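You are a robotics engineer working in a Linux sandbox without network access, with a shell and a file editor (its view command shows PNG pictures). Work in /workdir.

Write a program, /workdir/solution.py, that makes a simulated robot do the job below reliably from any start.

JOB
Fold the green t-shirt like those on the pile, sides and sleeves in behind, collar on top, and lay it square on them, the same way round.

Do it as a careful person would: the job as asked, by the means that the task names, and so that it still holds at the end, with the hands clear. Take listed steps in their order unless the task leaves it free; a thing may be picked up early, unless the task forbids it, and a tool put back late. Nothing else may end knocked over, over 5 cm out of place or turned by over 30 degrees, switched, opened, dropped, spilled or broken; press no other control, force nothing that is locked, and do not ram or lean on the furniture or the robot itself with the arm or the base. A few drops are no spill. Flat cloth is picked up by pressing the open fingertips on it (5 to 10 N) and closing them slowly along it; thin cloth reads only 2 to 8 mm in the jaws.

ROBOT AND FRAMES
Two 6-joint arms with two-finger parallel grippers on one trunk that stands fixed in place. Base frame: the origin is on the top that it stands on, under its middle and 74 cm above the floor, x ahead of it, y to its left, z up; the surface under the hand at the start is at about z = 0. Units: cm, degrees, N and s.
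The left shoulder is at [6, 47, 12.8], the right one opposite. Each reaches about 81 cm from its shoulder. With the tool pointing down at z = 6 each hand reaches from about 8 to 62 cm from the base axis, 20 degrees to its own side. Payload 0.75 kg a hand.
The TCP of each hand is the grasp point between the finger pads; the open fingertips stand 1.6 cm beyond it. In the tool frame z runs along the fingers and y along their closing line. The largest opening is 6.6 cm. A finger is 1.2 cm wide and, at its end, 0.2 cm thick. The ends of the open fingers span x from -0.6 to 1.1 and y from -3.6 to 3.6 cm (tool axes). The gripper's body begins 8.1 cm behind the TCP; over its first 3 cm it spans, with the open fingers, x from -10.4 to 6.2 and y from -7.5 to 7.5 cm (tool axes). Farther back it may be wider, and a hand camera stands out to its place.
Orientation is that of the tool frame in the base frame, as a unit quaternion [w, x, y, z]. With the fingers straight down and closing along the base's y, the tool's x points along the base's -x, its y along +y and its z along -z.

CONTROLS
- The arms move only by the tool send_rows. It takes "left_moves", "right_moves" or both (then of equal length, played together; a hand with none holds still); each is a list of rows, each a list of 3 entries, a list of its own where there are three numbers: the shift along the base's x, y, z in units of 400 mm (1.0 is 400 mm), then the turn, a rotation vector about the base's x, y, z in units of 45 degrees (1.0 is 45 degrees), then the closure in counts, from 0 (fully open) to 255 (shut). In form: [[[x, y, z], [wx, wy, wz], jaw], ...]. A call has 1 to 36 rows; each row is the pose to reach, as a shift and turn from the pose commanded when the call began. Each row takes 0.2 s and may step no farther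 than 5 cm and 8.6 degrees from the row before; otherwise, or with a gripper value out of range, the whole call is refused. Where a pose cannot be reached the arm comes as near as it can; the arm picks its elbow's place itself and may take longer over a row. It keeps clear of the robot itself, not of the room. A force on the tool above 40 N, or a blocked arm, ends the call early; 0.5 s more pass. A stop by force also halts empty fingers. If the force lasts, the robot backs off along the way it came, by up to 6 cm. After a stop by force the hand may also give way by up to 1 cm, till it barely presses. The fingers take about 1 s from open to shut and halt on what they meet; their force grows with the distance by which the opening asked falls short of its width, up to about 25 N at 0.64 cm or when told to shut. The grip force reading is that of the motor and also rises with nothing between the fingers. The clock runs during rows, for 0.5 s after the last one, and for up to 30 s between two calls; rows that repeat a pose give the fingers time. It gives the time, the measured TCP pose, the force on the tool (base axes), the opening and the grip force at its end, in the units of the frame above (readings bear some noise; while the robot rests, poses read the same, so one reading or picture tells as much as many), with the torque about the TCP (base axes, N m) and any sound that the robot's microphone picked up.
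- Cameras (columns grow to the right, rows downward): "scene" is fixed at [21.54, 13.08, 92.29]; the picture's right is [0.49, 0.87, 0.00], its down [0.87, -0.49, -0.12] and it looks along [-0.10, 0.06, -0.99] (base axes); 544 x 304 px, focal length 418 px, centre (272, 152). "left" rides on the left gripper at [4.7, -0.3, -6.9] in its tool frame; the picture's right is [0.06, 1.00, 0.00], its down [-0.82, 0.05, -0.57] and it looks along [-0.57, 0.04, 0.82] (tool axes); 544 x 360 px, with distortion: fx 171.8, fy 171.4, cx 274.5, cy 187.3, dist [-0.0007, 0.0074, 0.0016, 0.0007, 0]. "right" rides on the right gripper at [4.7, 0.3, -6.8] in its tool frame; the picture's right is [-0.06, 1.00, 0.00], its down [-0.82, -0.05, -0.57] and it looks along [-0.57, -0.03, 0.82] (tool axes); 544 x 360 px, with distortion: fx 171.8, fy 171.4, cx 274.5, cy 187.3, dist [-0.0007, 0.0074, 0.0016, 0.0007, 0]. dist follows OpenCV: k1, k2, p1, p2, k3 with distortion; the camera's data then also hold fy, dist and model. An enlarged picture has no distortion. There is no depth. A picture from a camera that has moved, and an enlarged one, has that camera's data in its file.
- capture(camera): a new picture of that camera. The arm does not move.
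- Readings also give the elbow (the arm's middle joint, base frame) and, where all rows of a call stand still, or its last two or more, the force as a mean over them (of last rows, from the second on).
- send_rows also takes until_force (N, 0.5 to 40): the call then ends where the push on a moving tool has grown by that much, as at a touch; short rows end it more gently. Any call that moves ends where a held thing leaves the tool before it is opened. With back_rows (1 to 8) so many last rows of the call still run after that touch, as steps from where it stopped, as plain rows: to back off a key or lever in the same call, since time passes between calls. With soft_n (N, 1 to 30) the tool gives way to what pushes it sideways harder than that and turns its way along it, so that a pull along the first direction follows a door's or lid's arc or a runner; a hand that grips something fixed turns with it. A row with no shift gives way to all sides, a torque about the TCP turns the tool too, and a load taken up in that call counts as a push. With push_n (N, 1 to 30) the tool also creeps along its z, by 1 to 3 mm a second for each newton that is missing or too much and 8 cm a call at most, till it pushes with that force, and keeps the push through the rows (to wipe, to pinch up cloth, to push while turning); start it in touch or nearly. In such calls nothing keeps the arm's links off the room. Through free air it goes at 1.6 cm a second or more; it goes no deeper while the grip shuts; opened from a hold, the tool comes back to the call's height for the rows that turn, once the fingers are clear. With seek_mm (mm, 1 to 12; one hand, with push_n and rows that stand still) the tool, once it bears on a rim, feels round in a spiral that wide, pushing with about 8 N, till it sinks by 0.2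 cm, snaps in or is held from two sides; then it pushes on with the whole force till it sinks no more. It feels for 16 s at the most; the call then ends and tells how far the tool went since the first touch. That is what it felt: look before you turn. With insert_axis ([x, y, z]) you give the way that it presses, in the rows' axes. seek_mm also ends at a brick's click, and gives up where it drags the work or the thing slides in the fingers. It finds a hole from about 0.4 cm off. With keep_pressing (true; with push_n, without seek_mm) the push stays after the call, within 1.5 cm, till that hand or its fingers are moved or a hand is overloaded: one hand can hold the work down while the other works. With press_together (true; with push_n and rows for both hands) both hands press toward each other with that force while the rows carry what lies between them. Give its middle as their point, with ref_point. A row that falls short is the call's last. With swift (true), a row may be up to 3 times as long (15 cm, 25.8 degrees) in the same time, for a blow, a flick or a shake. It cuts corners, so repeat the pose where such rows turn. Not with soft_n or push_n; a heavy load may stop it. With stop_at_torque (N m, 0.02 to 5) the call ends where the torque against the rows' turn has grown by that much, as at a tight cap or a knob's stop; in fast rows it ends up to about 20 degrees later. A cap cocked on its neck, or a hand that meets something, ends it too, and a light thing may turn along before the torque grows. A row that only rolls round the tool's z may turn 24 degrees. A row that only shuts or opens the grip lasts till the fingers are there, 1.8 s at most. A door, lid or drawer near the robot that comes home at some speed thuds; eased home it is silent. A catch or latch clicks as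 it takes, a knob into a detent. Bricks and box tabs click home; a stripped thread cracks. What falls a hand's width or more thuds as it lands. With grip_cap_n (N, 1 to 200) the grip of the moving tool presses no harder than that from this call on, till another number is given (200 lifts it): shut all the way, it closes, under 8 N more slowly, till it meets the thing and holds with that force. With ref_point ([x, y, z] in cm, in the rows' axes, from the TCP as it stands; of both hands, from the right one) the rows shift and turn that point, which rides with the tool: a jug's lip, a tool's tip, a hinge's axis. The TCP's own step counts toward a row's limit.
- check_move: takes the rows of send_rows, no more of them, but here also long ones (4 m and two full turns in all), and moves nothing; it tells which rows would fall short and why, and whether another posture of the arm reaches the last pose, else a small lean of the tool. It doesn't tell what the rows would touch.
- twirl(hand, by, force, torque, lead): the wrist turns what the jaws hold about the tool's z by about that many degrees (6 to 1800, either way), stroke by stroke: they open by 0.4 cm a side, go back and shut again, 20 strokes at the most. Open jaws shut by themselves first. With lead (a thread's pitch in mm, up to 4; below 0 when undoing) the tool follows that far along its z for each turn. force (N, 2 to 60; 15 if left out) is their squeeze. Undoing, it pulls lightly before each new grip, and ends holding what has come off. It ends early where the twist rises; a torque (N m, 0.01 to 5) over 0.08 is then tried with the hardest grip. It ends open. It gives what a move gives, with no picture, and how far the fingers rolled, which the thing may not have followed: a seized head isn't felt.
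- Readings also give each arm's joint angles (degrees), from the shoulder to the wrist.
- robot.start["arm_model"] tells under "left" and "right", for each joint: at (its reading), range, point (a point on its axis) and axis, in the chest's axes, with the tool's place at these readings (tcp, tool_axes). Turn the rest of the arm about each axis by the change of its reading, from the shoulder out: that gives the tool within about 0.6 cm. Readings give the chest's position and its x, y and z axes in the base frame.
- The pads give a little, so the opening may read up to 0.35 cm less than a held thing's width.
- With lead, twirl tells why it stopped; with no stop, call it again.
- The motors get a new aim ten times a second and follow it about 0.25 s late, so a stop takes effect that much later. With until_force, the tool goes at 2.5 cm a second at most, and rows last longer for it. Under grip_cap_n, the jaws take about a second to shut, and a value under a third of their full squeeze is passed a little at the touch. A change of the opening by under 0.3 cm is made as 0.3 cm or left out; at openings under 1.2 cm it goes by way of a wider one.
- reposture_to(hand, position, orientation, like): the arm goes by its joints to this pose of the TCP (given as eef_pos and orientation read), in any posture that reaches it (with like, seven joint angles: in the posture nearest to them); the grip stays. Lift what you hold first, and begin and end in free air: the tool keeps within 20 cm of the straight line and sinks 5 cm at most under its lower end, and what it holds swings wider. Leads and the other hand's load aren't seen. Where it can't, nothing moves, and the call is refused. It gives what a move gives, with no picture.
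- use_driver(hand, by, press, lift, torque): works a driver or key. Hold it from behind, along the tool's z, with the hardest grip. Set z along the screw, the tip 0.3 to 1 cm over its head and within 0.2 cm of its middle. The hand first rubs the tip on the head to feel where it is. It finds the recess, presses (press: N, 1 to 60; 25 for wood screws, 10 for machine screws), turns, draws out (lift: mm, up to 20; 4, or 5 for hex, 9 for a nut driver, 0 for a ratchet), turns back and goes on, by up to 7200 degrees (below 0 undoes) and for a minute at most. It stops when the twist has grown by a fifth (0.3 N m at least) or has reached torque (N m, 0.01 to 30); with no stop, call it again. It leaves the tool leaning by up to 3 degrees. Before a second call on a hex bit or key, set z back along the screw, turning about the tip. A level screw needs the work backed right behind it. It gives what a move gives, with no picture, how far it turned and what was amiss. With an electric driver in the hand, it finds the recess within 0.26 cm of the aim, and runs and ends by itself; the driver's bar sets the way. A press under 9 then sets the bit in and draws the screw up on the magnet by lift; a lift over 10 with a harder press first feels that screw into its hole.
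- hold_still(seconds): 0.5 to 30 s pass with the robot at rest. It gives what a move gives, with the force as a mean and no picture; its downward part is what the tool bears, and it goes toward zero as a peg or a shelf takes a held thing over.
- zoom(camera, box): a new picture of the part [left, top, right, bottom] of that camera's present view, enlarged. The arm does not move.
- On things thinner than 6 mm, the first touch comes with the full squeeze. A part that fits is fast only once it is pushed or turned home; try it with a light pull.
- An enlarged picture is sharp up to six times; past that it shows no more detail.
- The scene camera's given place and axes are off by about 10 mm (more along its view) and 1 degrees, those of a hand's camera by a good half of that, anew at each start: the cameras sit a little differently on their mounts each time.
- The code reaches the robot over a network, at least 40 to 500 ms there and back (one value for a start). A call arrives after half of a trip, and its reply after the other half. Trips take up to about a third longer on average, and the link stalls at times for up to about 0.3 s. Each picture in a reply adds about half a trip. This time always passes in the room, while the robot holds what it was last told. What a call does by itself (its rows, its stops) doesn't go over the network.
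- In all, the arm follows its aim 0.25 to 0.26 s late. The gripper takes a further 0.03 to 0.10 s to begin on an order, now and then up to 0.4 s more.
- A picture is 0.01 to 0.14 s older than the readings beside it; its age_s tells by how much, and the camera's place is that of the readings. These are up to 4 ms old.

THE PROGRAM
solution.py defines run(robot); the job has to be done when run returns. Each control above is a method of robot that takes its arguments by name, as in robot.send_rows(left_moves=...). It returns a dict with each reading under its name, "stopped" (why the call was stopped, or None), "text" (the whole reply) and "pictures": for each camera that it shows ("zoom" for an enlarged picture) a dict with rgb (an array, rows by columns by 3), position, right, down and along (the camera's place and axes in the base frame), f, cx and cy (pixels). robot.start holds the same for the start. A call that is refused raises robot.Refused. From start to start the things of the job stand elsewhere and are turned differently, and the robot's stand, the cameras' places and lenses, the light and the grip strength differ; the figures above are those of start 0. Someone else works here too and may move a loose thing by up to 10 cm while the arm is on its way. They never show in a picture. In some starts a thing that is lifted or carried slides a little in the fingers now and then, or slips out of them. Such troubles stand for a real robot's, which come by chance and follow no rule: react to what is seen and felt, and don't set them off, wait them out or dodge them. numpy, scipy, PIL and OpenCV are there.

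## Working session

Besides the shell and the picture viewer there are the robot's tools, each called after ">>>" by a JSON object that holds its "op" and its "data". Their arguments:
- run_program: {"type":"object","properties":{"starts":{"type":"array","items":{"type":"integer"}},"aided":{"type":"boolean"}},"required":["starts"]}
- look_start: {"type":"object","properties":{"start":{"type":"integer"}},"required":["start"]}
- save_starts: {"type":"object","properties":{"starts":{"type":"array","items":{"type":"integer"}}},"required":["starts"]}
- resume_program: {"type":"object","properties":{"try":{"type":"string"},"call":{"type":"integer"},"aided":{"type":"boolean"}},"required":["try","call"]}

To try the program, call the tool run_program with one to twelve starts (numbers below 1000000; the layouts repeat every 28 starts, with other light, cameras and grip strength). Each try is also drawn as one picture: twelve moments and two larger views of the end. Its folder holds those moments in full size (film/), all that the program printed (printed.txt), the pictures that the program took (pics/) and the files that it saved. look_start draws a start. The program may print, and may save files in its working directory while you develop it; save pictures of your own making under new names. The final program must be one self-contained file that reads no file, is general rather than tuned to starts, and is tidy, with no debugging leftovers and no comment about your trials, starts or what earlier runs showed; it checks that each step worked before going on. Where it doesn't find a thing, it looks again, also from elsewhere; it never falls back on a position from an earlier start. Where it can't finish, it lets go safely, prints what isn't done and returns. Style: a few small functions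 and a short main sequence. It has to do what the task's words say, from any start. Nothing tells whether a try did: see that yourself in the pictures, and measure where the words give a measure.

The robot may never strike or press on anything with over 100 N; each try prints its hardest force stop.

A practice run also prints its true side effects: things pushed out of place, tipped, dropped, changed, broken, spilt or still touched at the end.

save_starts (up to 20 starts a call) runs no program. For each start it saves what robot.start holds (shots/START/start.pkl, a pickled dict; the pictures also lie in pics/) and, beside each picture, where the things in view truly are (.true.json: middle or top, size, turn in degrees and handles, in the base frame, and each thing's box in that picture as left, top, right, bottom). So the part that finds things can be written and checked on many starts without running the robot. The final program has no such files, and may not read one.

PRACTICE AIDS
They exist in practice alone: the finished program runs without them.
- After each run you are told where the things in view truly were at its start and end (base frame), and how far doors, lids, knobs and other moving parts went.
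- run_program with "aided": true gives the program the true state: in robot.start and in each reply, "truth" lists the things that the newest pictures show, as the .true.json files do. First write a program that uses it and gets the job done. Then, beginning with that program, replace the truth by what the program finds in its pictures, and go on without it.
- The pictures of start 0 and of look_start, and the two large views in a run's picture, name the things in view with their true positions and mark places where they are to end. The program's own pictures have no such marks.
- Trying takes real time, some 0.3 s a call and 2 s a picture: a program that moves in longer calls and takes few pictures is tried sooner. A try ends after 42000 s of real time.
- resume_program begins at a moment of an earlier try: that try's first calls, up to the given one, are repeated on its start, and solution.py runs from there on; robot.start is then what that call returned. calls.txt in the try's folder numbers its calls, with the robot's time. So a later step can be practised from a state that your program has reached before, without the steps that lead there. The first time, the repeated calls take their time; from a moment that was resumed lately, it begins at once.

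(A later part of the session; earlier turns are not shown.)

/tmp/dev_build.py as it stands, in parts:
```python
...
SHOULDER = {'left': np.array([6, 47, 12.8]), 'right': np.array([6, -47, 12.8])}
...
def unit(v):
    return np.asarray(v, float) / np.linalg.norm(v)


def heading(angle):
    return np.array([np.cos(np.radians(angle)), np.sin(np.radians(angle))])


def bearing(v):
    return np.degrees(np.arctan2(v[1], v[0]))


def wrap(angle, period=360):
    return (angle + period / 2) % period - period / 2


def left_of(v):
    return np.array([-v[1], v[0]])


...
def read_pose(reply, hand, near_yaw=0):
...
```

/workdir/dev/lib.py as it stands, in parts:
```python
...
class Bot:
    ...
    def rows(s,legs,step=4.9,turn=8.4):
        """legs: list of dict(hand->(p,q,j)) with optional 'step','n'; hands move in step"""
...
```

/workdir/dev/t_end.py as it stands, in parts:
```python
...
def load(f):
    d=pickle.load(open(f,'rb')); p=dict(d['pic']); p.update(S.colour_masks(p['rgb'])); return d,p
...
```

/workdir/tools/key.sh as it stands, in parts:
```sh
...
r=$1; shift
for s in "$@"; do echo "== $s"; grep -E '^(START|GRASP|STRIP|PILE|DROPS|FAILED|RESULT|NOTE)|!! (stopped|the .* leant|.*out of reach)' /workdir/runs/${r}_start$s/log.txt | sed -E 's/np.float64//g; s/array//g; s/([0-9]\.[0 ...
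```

View /workdir/view/h.png

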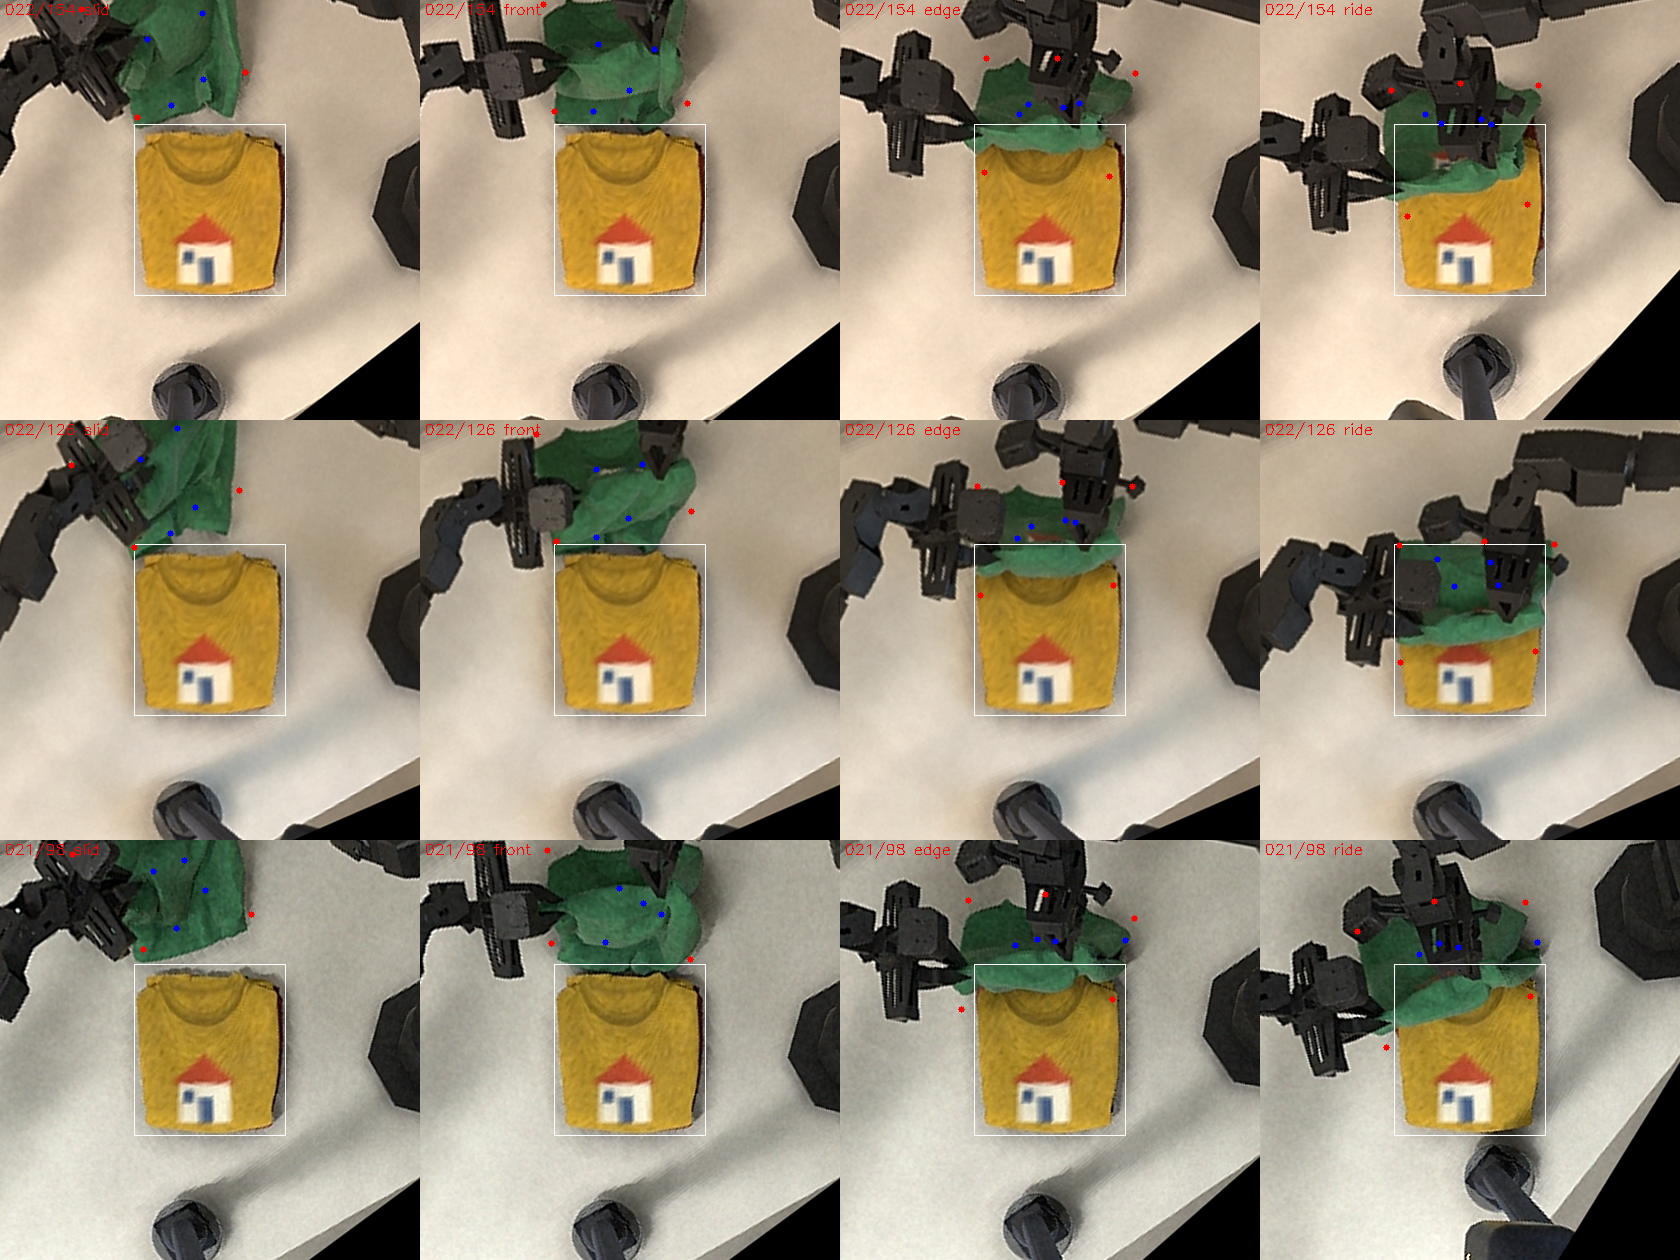

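```bash
cd /workdir; for r in $(ls runs | cut -c1-3 | sort -u); do n=$(ls -d runs/${r}_* | wc -l); d=$(ls -d runs/${r}_* | head -1); echo "$r n=$n $(grep -o 't=[0-9.]* real=[0-9]*/[0-9]*' $d/log.txt 2>/dev/null | tail -1)"; done; grep -n -A45 'GRASP.*left.*right' runs/022_start154/log.txt | grep -v 'own=' | tail -36 | cut -c1-330
```

```text
002 n=1 
004 n=1 
005 n=6 
006 n=12 t=83.9 real=5/2678
007 n=3 t=19.5 real=11/63
008 n=12 t=179.1 real=60/5611
009 n=12 t=104.5 real=68/3301
010 n=12 t=11.5 real=3/30
011 n=12 t=121.3 real=46/2445
012 n=12 t=99.6 real=2/2974
013 n=6 t=77.9 real=8/191
014 n=2 t=4.9 real=5/10
015 n=12 t=149.5 real=9/3849
016 n=12 t=134.3 real=72/3923
017 n=12 t=149.3 real=7/4902
018 n=12 t=262.1 real=10/8378
019 n=12 t=166.0 real=7/5120
020 n=12 t=185.3 real=9/5330
021 n=12 t=155.8 real=8/6173
022 n=12 t=242.7 real=74/8174
143-#80 check t=None real=1/4963
144-#81 pinch.lineup rows=1 t=130.4 real=3/4966 | l [27.5, 20.8, 3.5, -80.5, 4.6, -27.6] err=[0.2, 0.1, 0.2, -0.0, 0.5, -0.1] F=[0.4, 0.6, 1.9] w=5.49 | r [29.2, 8.6, 3.5, 99.5, -4.6, 27.6] err=[0.2, 0.0, 0.2, -0.3, -0.2, 0.3] F=[-0.1, 0.3, 0.7] w=5.46
146-#82 cap left t=None real=1/4967
147-#83 cap right t=None real=1/4969
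148-REG left 3 [-0.3  1.2]
149-REG right 3 [1.  0.6]
150-#84 takestrip.pinch rows=2 t=132.1 real=13/4982 | l [27.6, 20.9, 2.0, -80.5, 4.6, -27.6] err=[-0.1, -0.0, 0.1, -0.2, -0.1, -0.0] F=[0.5, -0.5, 2.2] w=5.49 | r [29.2, 8.4, 2.0, 99.5, -4.6, 27.6] err=[0.1, -0.1, 0.2, -0.3, -0.0, 0.0] F=[0.4, 0.4, 1.9] w=5.46
152-#85 takestrip.pinch rows=8 t=139.1 real=304/5286 | l [27.6, 20.9, 2.1, -80.6, 4.5, -27.6] err=[0.2, -0.3, -1.2, 0.0, 0.5, -0.5] F=[-1.4, 0.4, 10.2] w=0.72 | r [29.2, 8.4, 2.1, 99.3, -4.6, 27.6] err=[0.4, 0.2, -1.8, 0.1, 0.7, 1.2] F=[0.7, -1.6, 9.1] w=0.63
154:GRASP {'left': ([27.6, 20.9, 0.5, -80.5, 4.6, -27.6], [0.1, -0.3, 0.4], 0.72), 'right': ([29.2, 8.4, 0.5, 99.5, -4.6, 27.6], [0.4, 0.2, -0.2], 0.63)}
155-#86 slidetopile.curlhem rows=4 t=140.6 real=61/5347 | l [34.6, 21.8, 7.7, -80.5, 4.6, -27.6] err=[-0.7, 0.3, -0.6, 0.3, -1.0, 0.4] F=[-3.9, 2.7, 0.1] w=0.69 | r [36.1, 9.8, 7.1, 99.5, -4.6, 27.6] err=[-0.8, -0.4, -0.7, -0.0, -0.8, -1.5] F=[-3.9, -6.0, -0.2] w=0.54
157-#87 slidetopile.curlhem rows=4 t=142.3 real=84/5432 | l [42.3, 23.1, 11.4, -73.3, 7.7, -26.6] err=[-0.1, -0.0, -0.3, -0.3, -0.2, 0.3] F=[-3.6, 0.8, -0.6] w=0.69 | r [45.2, 11.3, 10.8, 106.6, 5.6, 42.8] err=[0.1, 0.1, 0.7, -0.2, -0.4, -0.8] F=[2.4, 2.0, 1.3] w=0.54
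159-#88 slidetopile.curlhem rows=2 t=143.4 real=51/5482 | l [46.4, 23.7, 13.5, -69.7, 9.7, -26.3] err=[-0.1, -0.1, -0.1, -0.0, -0.1, 0.1] F=[-4.3, 1.1, -2.0] w=0.69 | r [50.1, 12.2, 13.0, 110.3, 15.7, 52.0] err=[-0.1, -0.1, -1.4, 0.1, -0.9, -1.0] F=[5.8, 7.0, -0.4] w=0.54
161-#89 cap scene t=None real=7/5489
162-#90 slidetopile.curlhem rows=4 t=145.1 real=76/5566 | l [37.2, 22.2, 13.5, -74.4, 7.5, -26.9] err=[0.6, 0.0, 1.0, 0.5, -0.3, 0.4] F=[4.2, -1.8, 0.2] w=0.69 | r [39.9, 10.4, 12.6, 105.6, 0.7, 35.2] err=[0.1, 0.1, 0.8, -0.1, 0.0, -0.2] F=[0.1, 0.7, -2.3] w=0.54
164-#91 slidetopile.curlhem rows=2 t=146.1 real=62/5628 | l [32.6, 21.4, 13.5, -76.7, 6.4, -27.3] err=[0.1, 0.1, 0.2, 0.2, 0.2, 0.1] F=[3.6, -2.2, 0.5] w=0.69 | r [34.9, 9.6, 13.0, 103.3, -5.9, 28.2] err=[-0.1, 0.3, 0.2, 0.2, 0.3, 0.1] F=[4.6, 6.0, -0.1] w=0.54
166-#92 cap scene t=None real=10/5638
167-#93 layonpile.slidetopile rows=4 t=148.0 real=110/5748 | l [36.1, 8.2, 13.4, -80.1, 5.0, -32.2] err=[-0.4, 0.4, -0.9, -0.0, -0.1, 0.1] F=[-2.3, 1.5, -0.4] w=0.69 | r [38.7, -3.5, 13.1, 100.5, -11.5, 18.2] err=[0.4, 0.2, 0.2, -0.7, 0.1, 0.7] F=[5.4, 5.9, -0.5] w=0.54
169-#94 layonpile.slidetopile rows=4 t=149.6 real=98/5847 | l [38.7, -1.8, 13.3, -82.9, 4.3, -35.4] err=[0.3, 0.2, -0.1, 0.3, 0.5, -0.1] F=[-4.1, 4.5, -1.4] w=0.69 | r [41.5, -13.4, 13.0, 98.3, -16.2, 10.0] err=[-0.0, -0.2, -0.1, -0.0, -0.2, 0.5] F=[6.6, 4.0, 0.6] w=0.54
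171-#95 layonpile.slidetopile rows=4 t=151.2 real=112/5958 | l [41.7, -13.4, 13.1, -85.6, 5.6, -43.3] err=[0.3, -0.1, 0.2, 0.1, -0.1, 0.7] F=[-5.4, 6.5, 0.0] w=0.69 | r [44.9, -25.0, 13.0, 96.1, -19.0, -1.5] err=[-0.2, 0.1, -1.4, 0.7, 0.3, 0.5] F=[4.6, 3.2, 0.8] w=0.54
173-#96 layonpile.slidetopile rows=3 t=152.5 real=60/6018 | l [43.0, -18.4, 13.0, -86.9, 13.7, -55.9] err=[-0.1, -0.3, 0.8, -0.5, 0.1, -0.5] F=[0.3, -0.9, 1.6] w=0.69 | r [46.3, -30.0, 13.0, 95.2, -13.5, -5.8] err=[0.0, 0.1, 1.1, 0.3, -1.0, -0.2] F=[6.8, 2.9, 1.6] w=0.54
175-#97 cap scene t=None real=7/6026
176-#98 layonpile.slidetopile rows=4 t=154.4 real=73/6099 | l [41.1, -18.1, 13.3, -111.1, 4.9, -57.2] err=[-0.2, -0.2, -0.8, -0.2, -0.7, 0.0] F=[2.7, -5.2, 0.6] w=0.69 | r [39.6, -29.2, 13.4, 71.2, -17.3, 3.1] err=[0.1, -0.2, 0.2, 0.4, 0.7, -1.2] F=[5.6, 1.5, 0.6] w=0.54
178-#99 layonpile.slidetopile rows=3 t=155.6 real=60/6160 | l [39.8, -17.8, 13.0, -128.9, -1.5, -57.4] err=[-0.0, -0.1, -0.1, 0.0, -0.3, -0.0] F=[-1.5, 2.6, 0.5] w=0.69 | r [34.5, -28.6, 13.0, 53.1, -19.6, 10.0] err=[-0.0, -0.1, 0.0, 0.0, 0.5, -0.6] F=[4.7, 1.5, 0.3] w=0.54
180-#100 cap scene t=None real=7/6166
181-NOTE push [ 0. -0.  0.]
182-#101 layonpile.drawontopile rows=4 t=158.5 real=101/6269 | l [32.2, -13.6, 15.1, -128.9, -16.5, -41.7] err=[0.5, 0.1, 0.3, 0.9, -0.6, 0.8] F=[1.4, -1.6, -3.3] w=0.69 | r [26.9, -24.5, 15.1, 53.1, -19.5, 9.9] err=[0.1, -0.2, 0.0, -0.5, 0.3, -0.3] F=[4.0, 1.5, 0.8] w=0.54
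184-#102 layonpile.drawontopile rows=1 t=159.3 real=35/6304 | l [30.3, -12.6, 15.6, -128.9, -20.4, -38.3] err=[0.2, -0.2, 0.4, 0.1, 0.5, -0.4] F=[6.1, -9.5, 2.0] w=0.69 | r [25.1, -23.4, 15.6, 53.1, -19.6, 10.0] err=[0.0, -0.1, 0.1, -0.2, 0.3, 0.1] F=[4.6, 1.7, 0.5] w=0.54
186-#103 cap scene t=None real=5/6309
187-#104 layonpile.drawontopile rows=4 t=161.0 real=63/6372 | l [22.2, -8.1, 15.6, -129.0, -25.3, -28.4] err=[-0.1, -0.2, 0.3, -0.5, -0.4, -0.2] F=[3.6, -6.7, -0.3] w=0.66 | r [16.9, -19.0, 15.6, 53.0, -19.7, 10.1] err=[0.1, 0.2, -0.1, 0.1, 0.3, -0.4] F=[2.4, 2.3, 0.8] w=0.54
189-#105 cap scene t=None real=8/6380
190-NOTE push [ -3.5   2.5 -10.7]
191-#106 layonpile.drawontopile rows=4 t=164.2 real=126/6508 | l [16.9, -3.1, 11.1, -139.7, -30.1, -23.5] err=[-0.1, 0.5, 0.0, 0.2, -0.2, -0.0] F=[2.9, -6.0, -0.3] w=0.66 | r [9.7, -12.8, 11.1, 42.3, -17.6, 13.7] err=[-0.0, -0.0, -0.2, 0.3, 1.0, 0.6] F=[-0.2, 0.1, 0.9] w=0.54
193-#107 layonpile.drawontopile rows=2 t=165.2 real=54/6562 | l [14.3, -0.9, 6.9, -139.7, -30.1, -23.5] err=[-0.1, 0.3, 0.0, 0.0, 0.1, -0.1] F=[3.1, -5.4, -1.0] w=0.69 | r [7.1, -10.6, 6.9, 42.3, -17.6, 13.7] err=[-0.2, 0.0, -0.2, 0.4, 0.1, 0.5] F=[0.5, -0.4, 1.9] w=0.54
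195-#108 layonpile.drawontopile rows=1 t=166.1 real=43/6605 | l [14.3, -0.9, 6.9, -139.6, -30.2, -23.3] err=[-0.1, 0.3, 0.1, 0.0, 0.3, -0.4] F=[1.5, 0.3, -2.1] w=0.69 | r [7.1, -10.6, 6.9, 42.4, -17.5, 13.6] err=[-0.3, -0.3, -0.5, -0.4, -0.3, -0.5] F=[0.7, -1.4, -0.1] w=0.54
197-#109 cap scene t=None real=8/6613
198-#110 drawontopile.release rows=1 t=167.5 real=62/6675 | l [14.2, -0.8, 7.0, -139.6, -30.0, -23.5] err=[-0.2, 0.1, 0.2, -0.4, -0.3, 0.1] F=[-1.0, 2.8, -1.2] w=2.97 | r [6.9, -10.8, 6.6, 42.1, -17.7, 13.3] err=[-0.0, -0.1, -0.2, -0.4, 0.0, -0.1] F=[-0.9, -0.6, -0.3] w=3.03
```

```bash
cd /workdir; for s in 022_start61 022_start79 021_start51 022_start52 022_start109 022_start78; do echo == $s; grep -E '^(PILE|DROPS|REG|GRASP)' runs/$s/log.txt | sed -E 's/np.float64//g; s/array//g; s/([0-9]\.[0-9][0-9])[0-9]+/\1/g; s/ +/ /g' | awk '/^PILE/{p=1} p' | cut -c1-210; done; ls runs/022_start61 | grep -i 'hover\|layon'; ls dev
```

```text
== 022_start61
PILE Oblong(middle=([ 16.55, -22.13]), up=([0.86, 0.50]), length=(23.88), width=(20.94), sticks_out=(0.25))
REG left 5 [-0.1 0.6]
REG right 5 [ 0.4 -0.8]
DROPS {'left': [10.5, -17.9, 6.9, -71.6, 9.7, -36.6], 'right': [17.2, -29.2, 6.9, 110.4, -19.0, -11.1]} {'left': (7.30), 'right': (-7.30)} 0.0
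REG left 7 [-0.8 0.3]
REG right 7 [ 0.2 -0.6]
REG left 3 [-1. 0.1]
REG right 3 [ 0.2 -0.5]
GRASP {'left': ([29.0, 20.8, 0.5, -83.5, 3.2, -27.8], [0.3, -0.1, 0.6], 0.76), 'right': ([29.8, 8.9, 0.5, 96.5, -3.2, 27.8], [0.2, 0.3, 0.3], 0.7)}
== 022_start79
PILE Oblong(middle=([ 21.69, -21.18]), up=([0.88, 0.47]), length=(23.80), width=(20.90), sticks_out=(0.32))
REG left 5 [-0.6 0.4]
REG right 5 [ 0.2 -0.6]
DROPS {'left': [16.1, -16.5, 6.9, -73.8, 8.7, -37.0], 'right': [22.4, -28.5, 6.9, 108.2, -19.4, -10.4]} {'left': (7.36), 'right': (-7.36)} 0.0
REG left 7 [1.6 1.4]
REG right 7 [ 1.4 -0.2]
REG left 3 [1.8 1.2]
REG right 3 [1.6 0. ]
GRASP {'left': ([27.6, 21.1, 0.5, -82.8, 3.5, -27.8], [0.3, -0.2, 0.2], 0.59), 'right': ([29.3, 9.6, 0.5, 97.2, -3.5, 27.8], [0.0, 0.4, 0.2], 0.59)}
== 021_start51
PILE Oblong(middle=([ 19.44, -23.65]), up=([0.87, 0.49]), length=(23.94), width=(21.05), sticks_out=(0.22))
REG left 5 [-2.5 -1.6]
REG right 5 [-1.8 -3.3]
DROPS {'left': [15.7, -16.9, 6.9, -72.6, 9.4, -36.8], 'right': [22.3, -28.5, 6.9, 109.4, -19.2, -10.8]} {'left': (7.56), 'right': (-7.56)} 0.0
REG left 7 [-0.9 -1. ]
REG right 7 [-0.9 -2.6]
REG left 3 [-0.8 -1. ]
REG right 3 [-0.6 -2.4]
GRASP {'left': ([27.2, 21.0, 0.5, -81.5, 4.1, -27.7], [0.1, -0.2, 0.2], 0.68), 'right': ([29.0, 9.3, 0.5, 98.5, -4.1, 27.7], [0.1, 0.2, 0.2], 0.6)}
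== 022_start52
PILE Oblong(middle=([ 19.57, -25.91]), up=([0.95, 0.30]), length=(24.00), width=(21.29), sticks_out=(0.27))
REG left 5 [ 2.2 -0.4]
REG right 5 [ 3.1 -2.6]
DROPS {'left': [12.2, -19.3, 6.9, -84.2, 2.3, -38.1], 'right': [15.2, -28.9, 6.9, 97.8, -21.2, -6.7]} {'left': (7.58), 'right': (-4.83)} 1.19
REG left 7 [ 2.7 -0.7]
REG right 7 [ 3.8 -2. ]
REG left 3 [ 3.1 -0.8]
REG right 3 [ 3.9 -1.9]
GRASP {'left': ([27.8, 21.4, 0.5, -82.1, 3.9, -27.7], [0.2, -0.2, -0.1], 0.65), 'right': ([28.8, 12.0, 0.7, 97.9, -5.5, 39.6], [0.3, 0.1, -0.1], 0.53)}
== 022_start109
PILE Oblong(middle=([ 2.78, -25.89]), up=([ 0.99, -0.06]), length=(24.06), width=(20.84), sticks_out=(0.46))
REG left 5 [ 2. -0.7]
REG right 5 [-0.8 -1.5]
DROPS {'left': [-1.0, -17.2, 6.9, -105.8, -21.0, -34.8], 'right': [-0.6, -31.9, 6.9, 76.1, -32.7, 1.5]} {'left': (7.78), 'right': (-7.78)} 0.64
REG left 7 [ 0.3 -1.2]
REG right 7 [-0.6 -0.1]
REG left 3 [-0. -1.2]
REG right 3 [-0.7 -0.4]
GRASP {'left': ([31.1, 21.6, 0.5, -82.6, 3.6, -27.8], [0.4, -0.1, 0.5], 0.57), 'right': ([33.2, 7.3, 0.5, 97.4, -3.6, 27.8], [0.1, 0.3, -0.1], 0.65)}
== 022_start78
PILE Oblong(middle=([ 5.84 , -24.45]), up=([ 0.99, -0.01 ]), length=(23.71), width=(20.92), sticks_out=(0.33))
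REG left 5 [-0.4 -1.1]
REG right 5 [-1.1 -0.4]
DROPS {'left': [3.5, -15.9, 6.9, -102.6, -14.5, -37.1], 'right': [3.7, -31.5, 6.9, 79.4, -22.0, 0.2]} {'left': (7.41), 'right': (-7.41)} 0.0
REG left 7 [ 3.2 -0.6]
REG right 7 [ 1.9 -0.7]
REG left 3 [ 4. -1.]
REG right 3 [ 2.1 -0.6]
GRASP {'left': ([26.6, 21.9, 0.5, -83.2, 3.3, -27.8], [0.1, -0.2, -0.4], 0.61), 'right': ([29.1, 8.6, 0.5, 96.8, -3.3, 27.8], [0.1, 0.4, -0.5], 0.8)}
066_layonpile_scene.pkl
067_layonpile.survey_scene.pkl
070_hoveroverpile.lineup_left.pkl
071_hoveroverpile.lineup_right.pkl
__pycache__
dry.py
fitbase.py
fitbase2.py
fitbase3.py
lib.py
mock.py
mock8.py
mock9.py
piles.pkl
solution009.py
t_base.py
t_end.py
t_err.py
t_find.py
t_flaps.py
t_hem.py
t_hem2.py
t_j.py
t_push.py
t_reg.py
t_reg2.py
t_reg3.py
t_seq.py
t_skew.py
t_stat.py
t_strip.py
t_track.py
t_width.py
vis.py
```

```bash
cd /workdir; grep -c "error / 2" src_019/d_motion.py src_020/d_motion.py src_021/d_motion.py; cat > dev/t_rot.py <<'EOF'
import sys,pickle,glob,re,numpy as np,importlib.util
spec=importlib.util.spec_from_file_location('s','/tmp/dev_build.py'); S=importlib.util.module_from_spec(spec); spec.loader.exec_module(S)
def thing(d,n): return ([x for x in d['truth'] or [] if n in x['name']] or [None])[0]
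P=pickle.load(open('/workdir/dev/piles.pkl','rb')); rows=[]
num=lambda s:np.array([float(x) for x in re.findall(r'-?\d+\.?\d*(?:e-?\d+)?',s)])
for r in sys.argv[1:]:
    s=int(r.split('start')[-1]); fs=sorted(glob.glob(r+'/*_end_scene.pkl'))
    if not fs or s in (98,154): continue
    L=open(r+'/log.txt').read().split('\n'); i=max(k for k,l in enumerate(L) if l.startswith('PILE'))
    regs=[num(l.split('[')[1]) for l in L[i:] if l.startswith('REG')]
    pu=num(L[i].split('up=')[1].split(')')[0])
    res=[l for l in L if l.startswith('RESULT')]
    if not res: continue
    ru=num(res[-1].split('up=')[1].split(')')[0]); rot=S.wrap(S.bearing(ru)-S.bearing(pu))
    lead=3.3 if '020' in r else 1.8
    dh=(regs[0]-regs[1])@pu; ds=(regs[-2]-regs[-1])@S.heading(7)
    d=pickle.load(open(fs[-1],'rb')); g=thing(d,'green'); y=thing(d,'yellow') or P.get(s%28); ax=fl=np.nan
    if g and y:
        c=np.array(y['centre'][:2]); up=S.heading(y['yaw']+90); lf=S.left_of(up)
        C=np.array([[(np.array(q[:2])-c)@up,(np.array(q[:2])-c)@lf] for q in g['corners']]); F=C[C[:,0]>0].mean(0); B=C[C[:,0]<0].mean(0)
        ax=S.bearing(F-B)-lead; fl=F[1]
    p=pickle.load(open(sorted(glob.glob(r+'/*_placed_scene.pkl'))[-1],'rb'))
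    Lh,Rh=[S.read_pose(p['reading'],h)[:3] for h in S.HANDS]
    hl=S.bearing(-S.left_of(Lh[:2]-Rh[:2]))
    rows.append([s%28,S.bearing(pu),dh,ds,rot-lead,ax,np.linalg.norm(Lh[:2]-S.SHOULDER['left'][:2]),np.linalg.norm(Rh[:2]-S.SHOULDER['right'][:2]),Lh[0]])
    print(r[5:],'L%2d brg %3.0f dh %4.1f ds %4.1f rot %4.1f axis %4.1f reachL %3.0f reachR %3.0f x %3.0f'%tuple(rows[-1]))
A=np.array(rows)
for name,col in (('rot',4),('axis',5)):
    ok=~np.isnan(A[:,col]); 
    for cols in ([1,2,3],[1,2,3,7]):
        X=np.column_stack([np.ones(ok.sum()),A[ok][:,cols]]); b,*_=np.linalg.lstsq(X,A[ok,col],rcond=None); e=A[ok,col]-X@b; sd=np.sqrt(e@e/(len(e)-X.shape[1]))
        print(name,cols,b.round(3),'se',(sd*np.sqrt(np.diag(np.linalg.inv(X.T@X)))).round(3),'sd',sd.round(2),'raw',A[ok,col].std().round(2))
EOF
python3 dev/t_rot.py runs/02[012]_start*
```

```text
src_019/d_motion.py:0
src_020/d_motion.py:1
src_021/d_motion.py:1
020_start39 L11 brg  14 dh  0.0 ds -0.4 rot -5.7 axis -7.7 reachL  69 reachR  17 x  12
020_start45 L17 brg  -6 dh -0.1 ds -0.2 rot -2.2 axis -0.2 reachL  65 reachR  17 x   7
020_start55 L27 brg  22 dh -0.9 ds -0.3 rot -5.6 axis -3.2 reachL  59 reachR  27 x  11
020_start64 L 8 brg  -3 dh  0.3 ds -0.2 rot -7.8 axis -9.0 reachL  65 reachR  17 x  10
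020_start66 L10 brg  -1 dh  1.0 ds  2.2 rot -1.0 axis -5.4 reachL  50 reachR  32 x  11
020_start70 L14 brg -29 dh  0.6 ds -1.8 rot -3.7 axis -3.9 reachL  52 reachR  34 x  16
020_start77 L21 brg -13 dh -0.6 ds  0.2 rot -0.9 axis -5.0 reachL  60 reachR  24 x  13
020_start91 L 7 brg -25 dh -0.6 ds  0.4 rot -9.0 axis -1.7 reachL  60 reachR  23 x   8
021_start105 L21 brg -13 dh -0.5 ds  1.0 rot  1.1 axis -0.5 reachL  61 reachR  22 x  14
021_start119 L 7 brg -25 dh -0.9 ds  0.4 rot -3.0 axis -4.1 reachL  61 reachR  21 x   7
021_start51 L23 brg  29 dh  0.2 ds -0.0 rot -4.7 axis -3.3 reachL  68 reachR  18 x   9
021_start54 L26 brg -15 dh -1.1 ds  0.3 rot  5.0 axis  1.4 reachL  61 reachR  22 x   9
021_start60 L 4 brg -14 dh  0.0 ds  1.0 rot -2.7 axis -4.3 reachL  63 reachR  20 x   6
021_start67 L11 brg  18 dh -0.3 ds -0.2 rot -1.8 axis -3.9 reachL  69 reachR  15 x  12
021_start73 L17 brg  -4 dh  0.2 ds  1.2 rot  0.4 axis  0.3 reachL  64 reachR  15 x   8
021_start81 L25 brg  -5 dh  2.3 ds  0.4 rot -5.9 axis  nan reachL  64 reachR  22 x  -8
021_start83 L27 brg  22 dh -1.2 ds -0.4 rot -1.7 axis -1.3 reachL  58 reachR  27 x  11
021_start92 L 8 brg  -3 dh  0.7 ds -0.6 rot -1.7 axis -1.9 reachL  64 reachR  16 x  10
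021_start94 L10 brg  -1 dh  1.1 ds  1.9 rot -2.1 axis -6.7 reachL  50 reachR  32 x  12
022_start109 L25 brg  -4 dh  2.7 ds  0.6 rot -10.0 axis  nan reachL  65 reachR  22 x  -9
022_start122 L10 brg  -4 dh  0.8 ds  1.6 rot -3.2 axis -4.2 reachL  49 reachR  34 x  11
022_start126 L14 brg -28 dh  0.4 ds -1.5 rot -4.9 axis -3.4 reachL  52 reachR  33 x  16
022_start52 L24 brg  18 dh -0.2 ds -0.7 rot -5.4 axis -9.3 reachL  69 reachR  17 x   5
022_start56 L 0 brg -16 dh -0.7 ds  1.3 rot -3.8 axis -3.8 reachL  61 reachR  20 x   6
022_start57 L 1 brg  15 dh -2.8 ds  0.8 rot  1.6 axis -4.0 reachL  67 reachR  18 x  -5
022_start61 L 5 brg  30 dh  0.3 ds -1.1 rot -9.7 axis -8.6 reachL  69 reachR  16 x   4
022_start78 L22 brg  -1 dh  0.7 ds  1.8 rot -8.7 axis -8.1 reachL  64 reachR  21 x  -4
022_start79 L23 brg  28 dh -0.2 ds  0.3 rot -3.8 axis -3.9 reachL  68 reachR  18 x  10
022_start82 L26 brg -16 dh -0.5 ds  0.8 rot  0.3 axis  0.1 reachL  61 reachR  20 x   8
022_start95 L11 brg  18 dh -0.3 ds -0.5 rot -2.3 axis -4.5 reachL  70 reachR  15 x  12
rot [1, 2, 3] [-3.69  -0.036 -1.796  0.893] se [0.569 0.031 0.538 0.575] sd 2.99 raw 3.44
rot [1, 2, 3, 7] [-4.501 -0.031 -1.83   0.876  0.037] se [2.382 0.034 0.556 0.587 0.107] sd 3.04 raw 3.44
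axis [1, 2, 3] [-4.204 -0.057 -1.329  0.132] se [0.532 0.028 0.629 0.51 ] sd 2.65 raw 2.84
axis [1, 2, 3, 7] [-4.084 -0.058 -1.319  0.135 -0.005] se [2.202 0.031 0.665 0.523 0.097] sd 2.71 raw 2.84
```

```bash
cd /workdir; cat > dev/t_crab.py <<'EOF'
import sys,pickle,glob,numpy as np,importlib.util
spec=importlib.util.spec_from_file_location('s','/tmp/dev_build.py'); S=importlib.util.module_from_spec(spec); spec.loader.exec_module(S)
def thing(d,n): return ([x for x in d['truth'] or [] if n in x['name']] or [None])[0]
for r in sys.argv[1:]:
    o={}
    for st in ('flipped','slid','front','placed'):
        fs=sorted(glob.glob(f'{r}/*_{st}_scene.pkl'))
        if not fs: continue
        d=pickle.load(open(fs[-1],'rb')); g=thing(d,'green')
        if not g: continue
        L,R=[S.read_pose(d['reading'],h)[:3] for h in S.HANDS]; m=(L+R)/2; lf=S.unit((L-R)[:2]); up=-S.left_of(lf)
        loc=lambda q:np.round([(np.array(q[:2])-m[:2])@up,(np.array(q[:2])-m[:2])@lf,q[2]],1)
        o[st]=m[:2],S.bearing(up),loc(g['own_corners'][0]),loc(g['own_corners'][1])
    if 'flipped' not in o or 'front' not in o or 'placed' not in o: continue
    a,b,f,p=o['flipped'],o.get('slid',o['front']),o['front'],o['placed']; v=b[0]-a[0]
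    print('%-12s L%2d len %2.0f facing %3.0f>%3.0f>%3.0f crab %3.0f>%3.0f | J %5.1f>%5.1f shiftA %4.1f shiftB %4.1f zB %3.1f | gap %4.1f | placed A %s B %s'%(r[5:],int(r.split('start')[-1])%28,np.linalg.norm(v),a[1],b[1],f[1],a[1]-90-S.bearing(v),b[1]-90-S.bearing(v),(a[2][0]+a[3][0])/2,(b[2][0]+b[3][0])/2,b[2][1]-a[2][1],b[3][1]-a[3][1],b[3][2],a[2][1]-a[3][1],p[2][:2],p[3][:2]))
EOF
python3 dev/t_crab.py runs/02[12]_start*
```

```text
021_start105 L21 len 42 facing   9> 20>-12 crab  -7>  5 | J  -1.1> -5.0 shiftA  2.8 shiftB  5.1 zB 0.5 | gap  5.7 | placed A [18.4  2.5] B [17.2 -5.2]
021_start119 L 7 len 48 facing   8> 18>-24 crab  -0>  9 | J  -1.0> -4.4 shiftA  4.8 shiftB  3.0 zB 0.2 | gap  4.1 | placed A [18.5  4.4] B [17.3 -2.3]
021_start51  L23 len 29 facing   9> 30> 30 crab   9> 30 | J  -3.2> -2.1 shiftA -0.9 shiftB  3.6 zB 0.6 | gap  7.4 | placed A [16.7  1.9] B [13.5 -2.3]
021_start54  L26 len 43 facing   6> 15>-13 crab  -1>  8 | J  -2.4> -4.0 shiftA  3.7 shiftB  9.0 zB 2.6 | gap  5.5 | placed A [19.4  3.5] B [17.4 -0.1]
021_start60  L 4 len 44 facing   8> 14>-12 crab   2>  8 | J  -3.3> -5.0 shiftA  2.6 shiftB  8.6 zB 0.2 | gap  7.1 | placed A [17.9  3. ] B [17.9 -4.3]
021_start67  L11 len 36 facing   5> 19> 18 crab  -1> 13 | J  -2.5> -1.7 shiftA  4.2 shiftB  7.3 zB 1.7 | gap  5.5 | placed A [19.   5.3] B [14.4  1.6]
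021_start73  L17 len 42 facing   9>  7> -1 crab   7>  4 | J  -2.2> -3.2 shiftA  0.1 shiftB  5.5 zB 2.5 | gap  6.4 | placed A [20.3  2.2] B [18.7 -2.1]
021_start81  L25 len 42 facing   9>  2>  2 crab  25> 19 | J  -1.6> -2.8 shiftA  1.1 shiftB  0.8 zB 0.2 | gap 10.1 | placed A [19.1  3.7] B [ 17.1 -10. ]
021_start83  L27 len 22 facing   8> 20> 20 crab  -0> 12 | J  -0.7> -2.0 shiftA  2.2 shiftB  5.1 zB 0.1 | gap  6.4 | placed A [17.7  3.9] B [16.6 -5. ]
021_start92  L 8 len 42 facing   8> 20>  2 crab  -1> 10 | J  -0.2> -2.7 shiftA  1.4 shiftB  1.9 zB 0.2 | gap -0.6 | placed A [15.  -0.4] B [16.1 -0.1]
021_start94  L10 len 27 facing  14> 19>  3 crab   2>  7 | J  -1.8> -4.3 shiftA  4.0 shiftB  9.3 zB 2.5 | gap  7.5 | placed A [18.7  0.9] B [15.5 -1.9]
021_start98  L14 len 40 facing   5> 24>-25 crab  -8> 11 | J  -2.4> -4.1 shiftA  2.3 shiftB  2.7 zB 0.2 | gap  7.2 | placed A [11.   5.8] B [ 3.1 -9.3]
022_start109 L25 len 40 facing   7> 15>  3 crab  17> 25 | J  -0.5> -1.6 shiftA  1.2 shiftB  0.5 zB 0.2 | gap  4.9 | placed A [19.4 -0.3] B [17.7 -9. ]
022_start122 L10 len 29 facing  24> 22> -1 crab   7>  4 | J  -3.1> -3.7 shiftA  6.8 shiftB 10.4 zB 2.4 | gap  5.1 | placed A [19.   0.5] B [14.6 -1.1]
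022_start126 L14 len 41 facing  10> 17>-25 crab  -5>  2 | J  -0.9> -6.0 shiftA  7.3 shiftB  7.5 zB 0.2 | gap  5.4 | placed A [18.9  2.7] B [18.3 -5.2]
022_start154 L14 len 41 facing  10> 17>-26 crab  -5>  2 | J  -2.3> -5.3 shiftA  4.1 shiftB  5.9 zB 0.9 | gap  7.6 | placed A [17.9  4.1] B [15.3 -4.1]
022_start52  L24 len 35 facing   5> 18> 18 crab   5> 18 | J   0.3> -0.8 shiftA -0.3 shiftB  3.6 zB 1.3 | gap  7.3 | placed A [18.8  1. ] B [16.6 -4.7]
022_start56  L 0 len 44 facing  16> 14>-15 crab   9>  7 | J  -0.9> -7.2 shiftA  4.3 shiftB  6.1 zB 0.2 | gap  6.0 | placed A [19.3  2. ] B [18.9 -5.6]
022_start57  L 1 len 34 facing   9>  8>  9 crab  17> 17 | J  -2.9> -2.9 shiftA  2.5 shiftB  4.3 zB 1.9 | gap  2.9 | placed A [16.7  4.1] B [17.9 -0.1]
022_start61  L 5 len 28 facing   3> 33> 31 crab   4> 34 | J  -3.1> -1.7 shiftA  3.3 shiftB  8.3 zB 1.1 | gap  9.3 | placed A [18.6  3.2] B [12.1 -1. ]
022_start78  L22 len 38 facing   9>  9>  3 crab  15> 15 | J   0.5> -3.5 shiftA  2.2 shiftB  3.5 zB 0.2 | gap  6.2 | placed A [17.2 -0.7] B [16.7 -8.3]
022_start79  L23 len 29 facing   7> 29> 29 crab   1> 24 | J  -2.0> -2.5 shiftA  1.7 shiftB  4.6 zB 2.2 | gap  4.0 | placed A [17.8  1.6] B [14.  -0.8]
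022_start82  L26 len 44 facing  16> 15>-13 crab   8>  8 | J  -1.6> -6.3 shiftA  5.6 shiftB  6.4 zB 0.6 | gap  3.7 | placed A [18.2  2.3] B [17.1 -2.6]
022_start95  L11 len 37 facing  18> 18> 19 crab   8>  8 | J  -3.5> -2.2 shiftA  4.6 shiftB  9.1 zB 1.8 | gap  6.0 | placed A [19.2  3.3] B [13.4  0.4]
```

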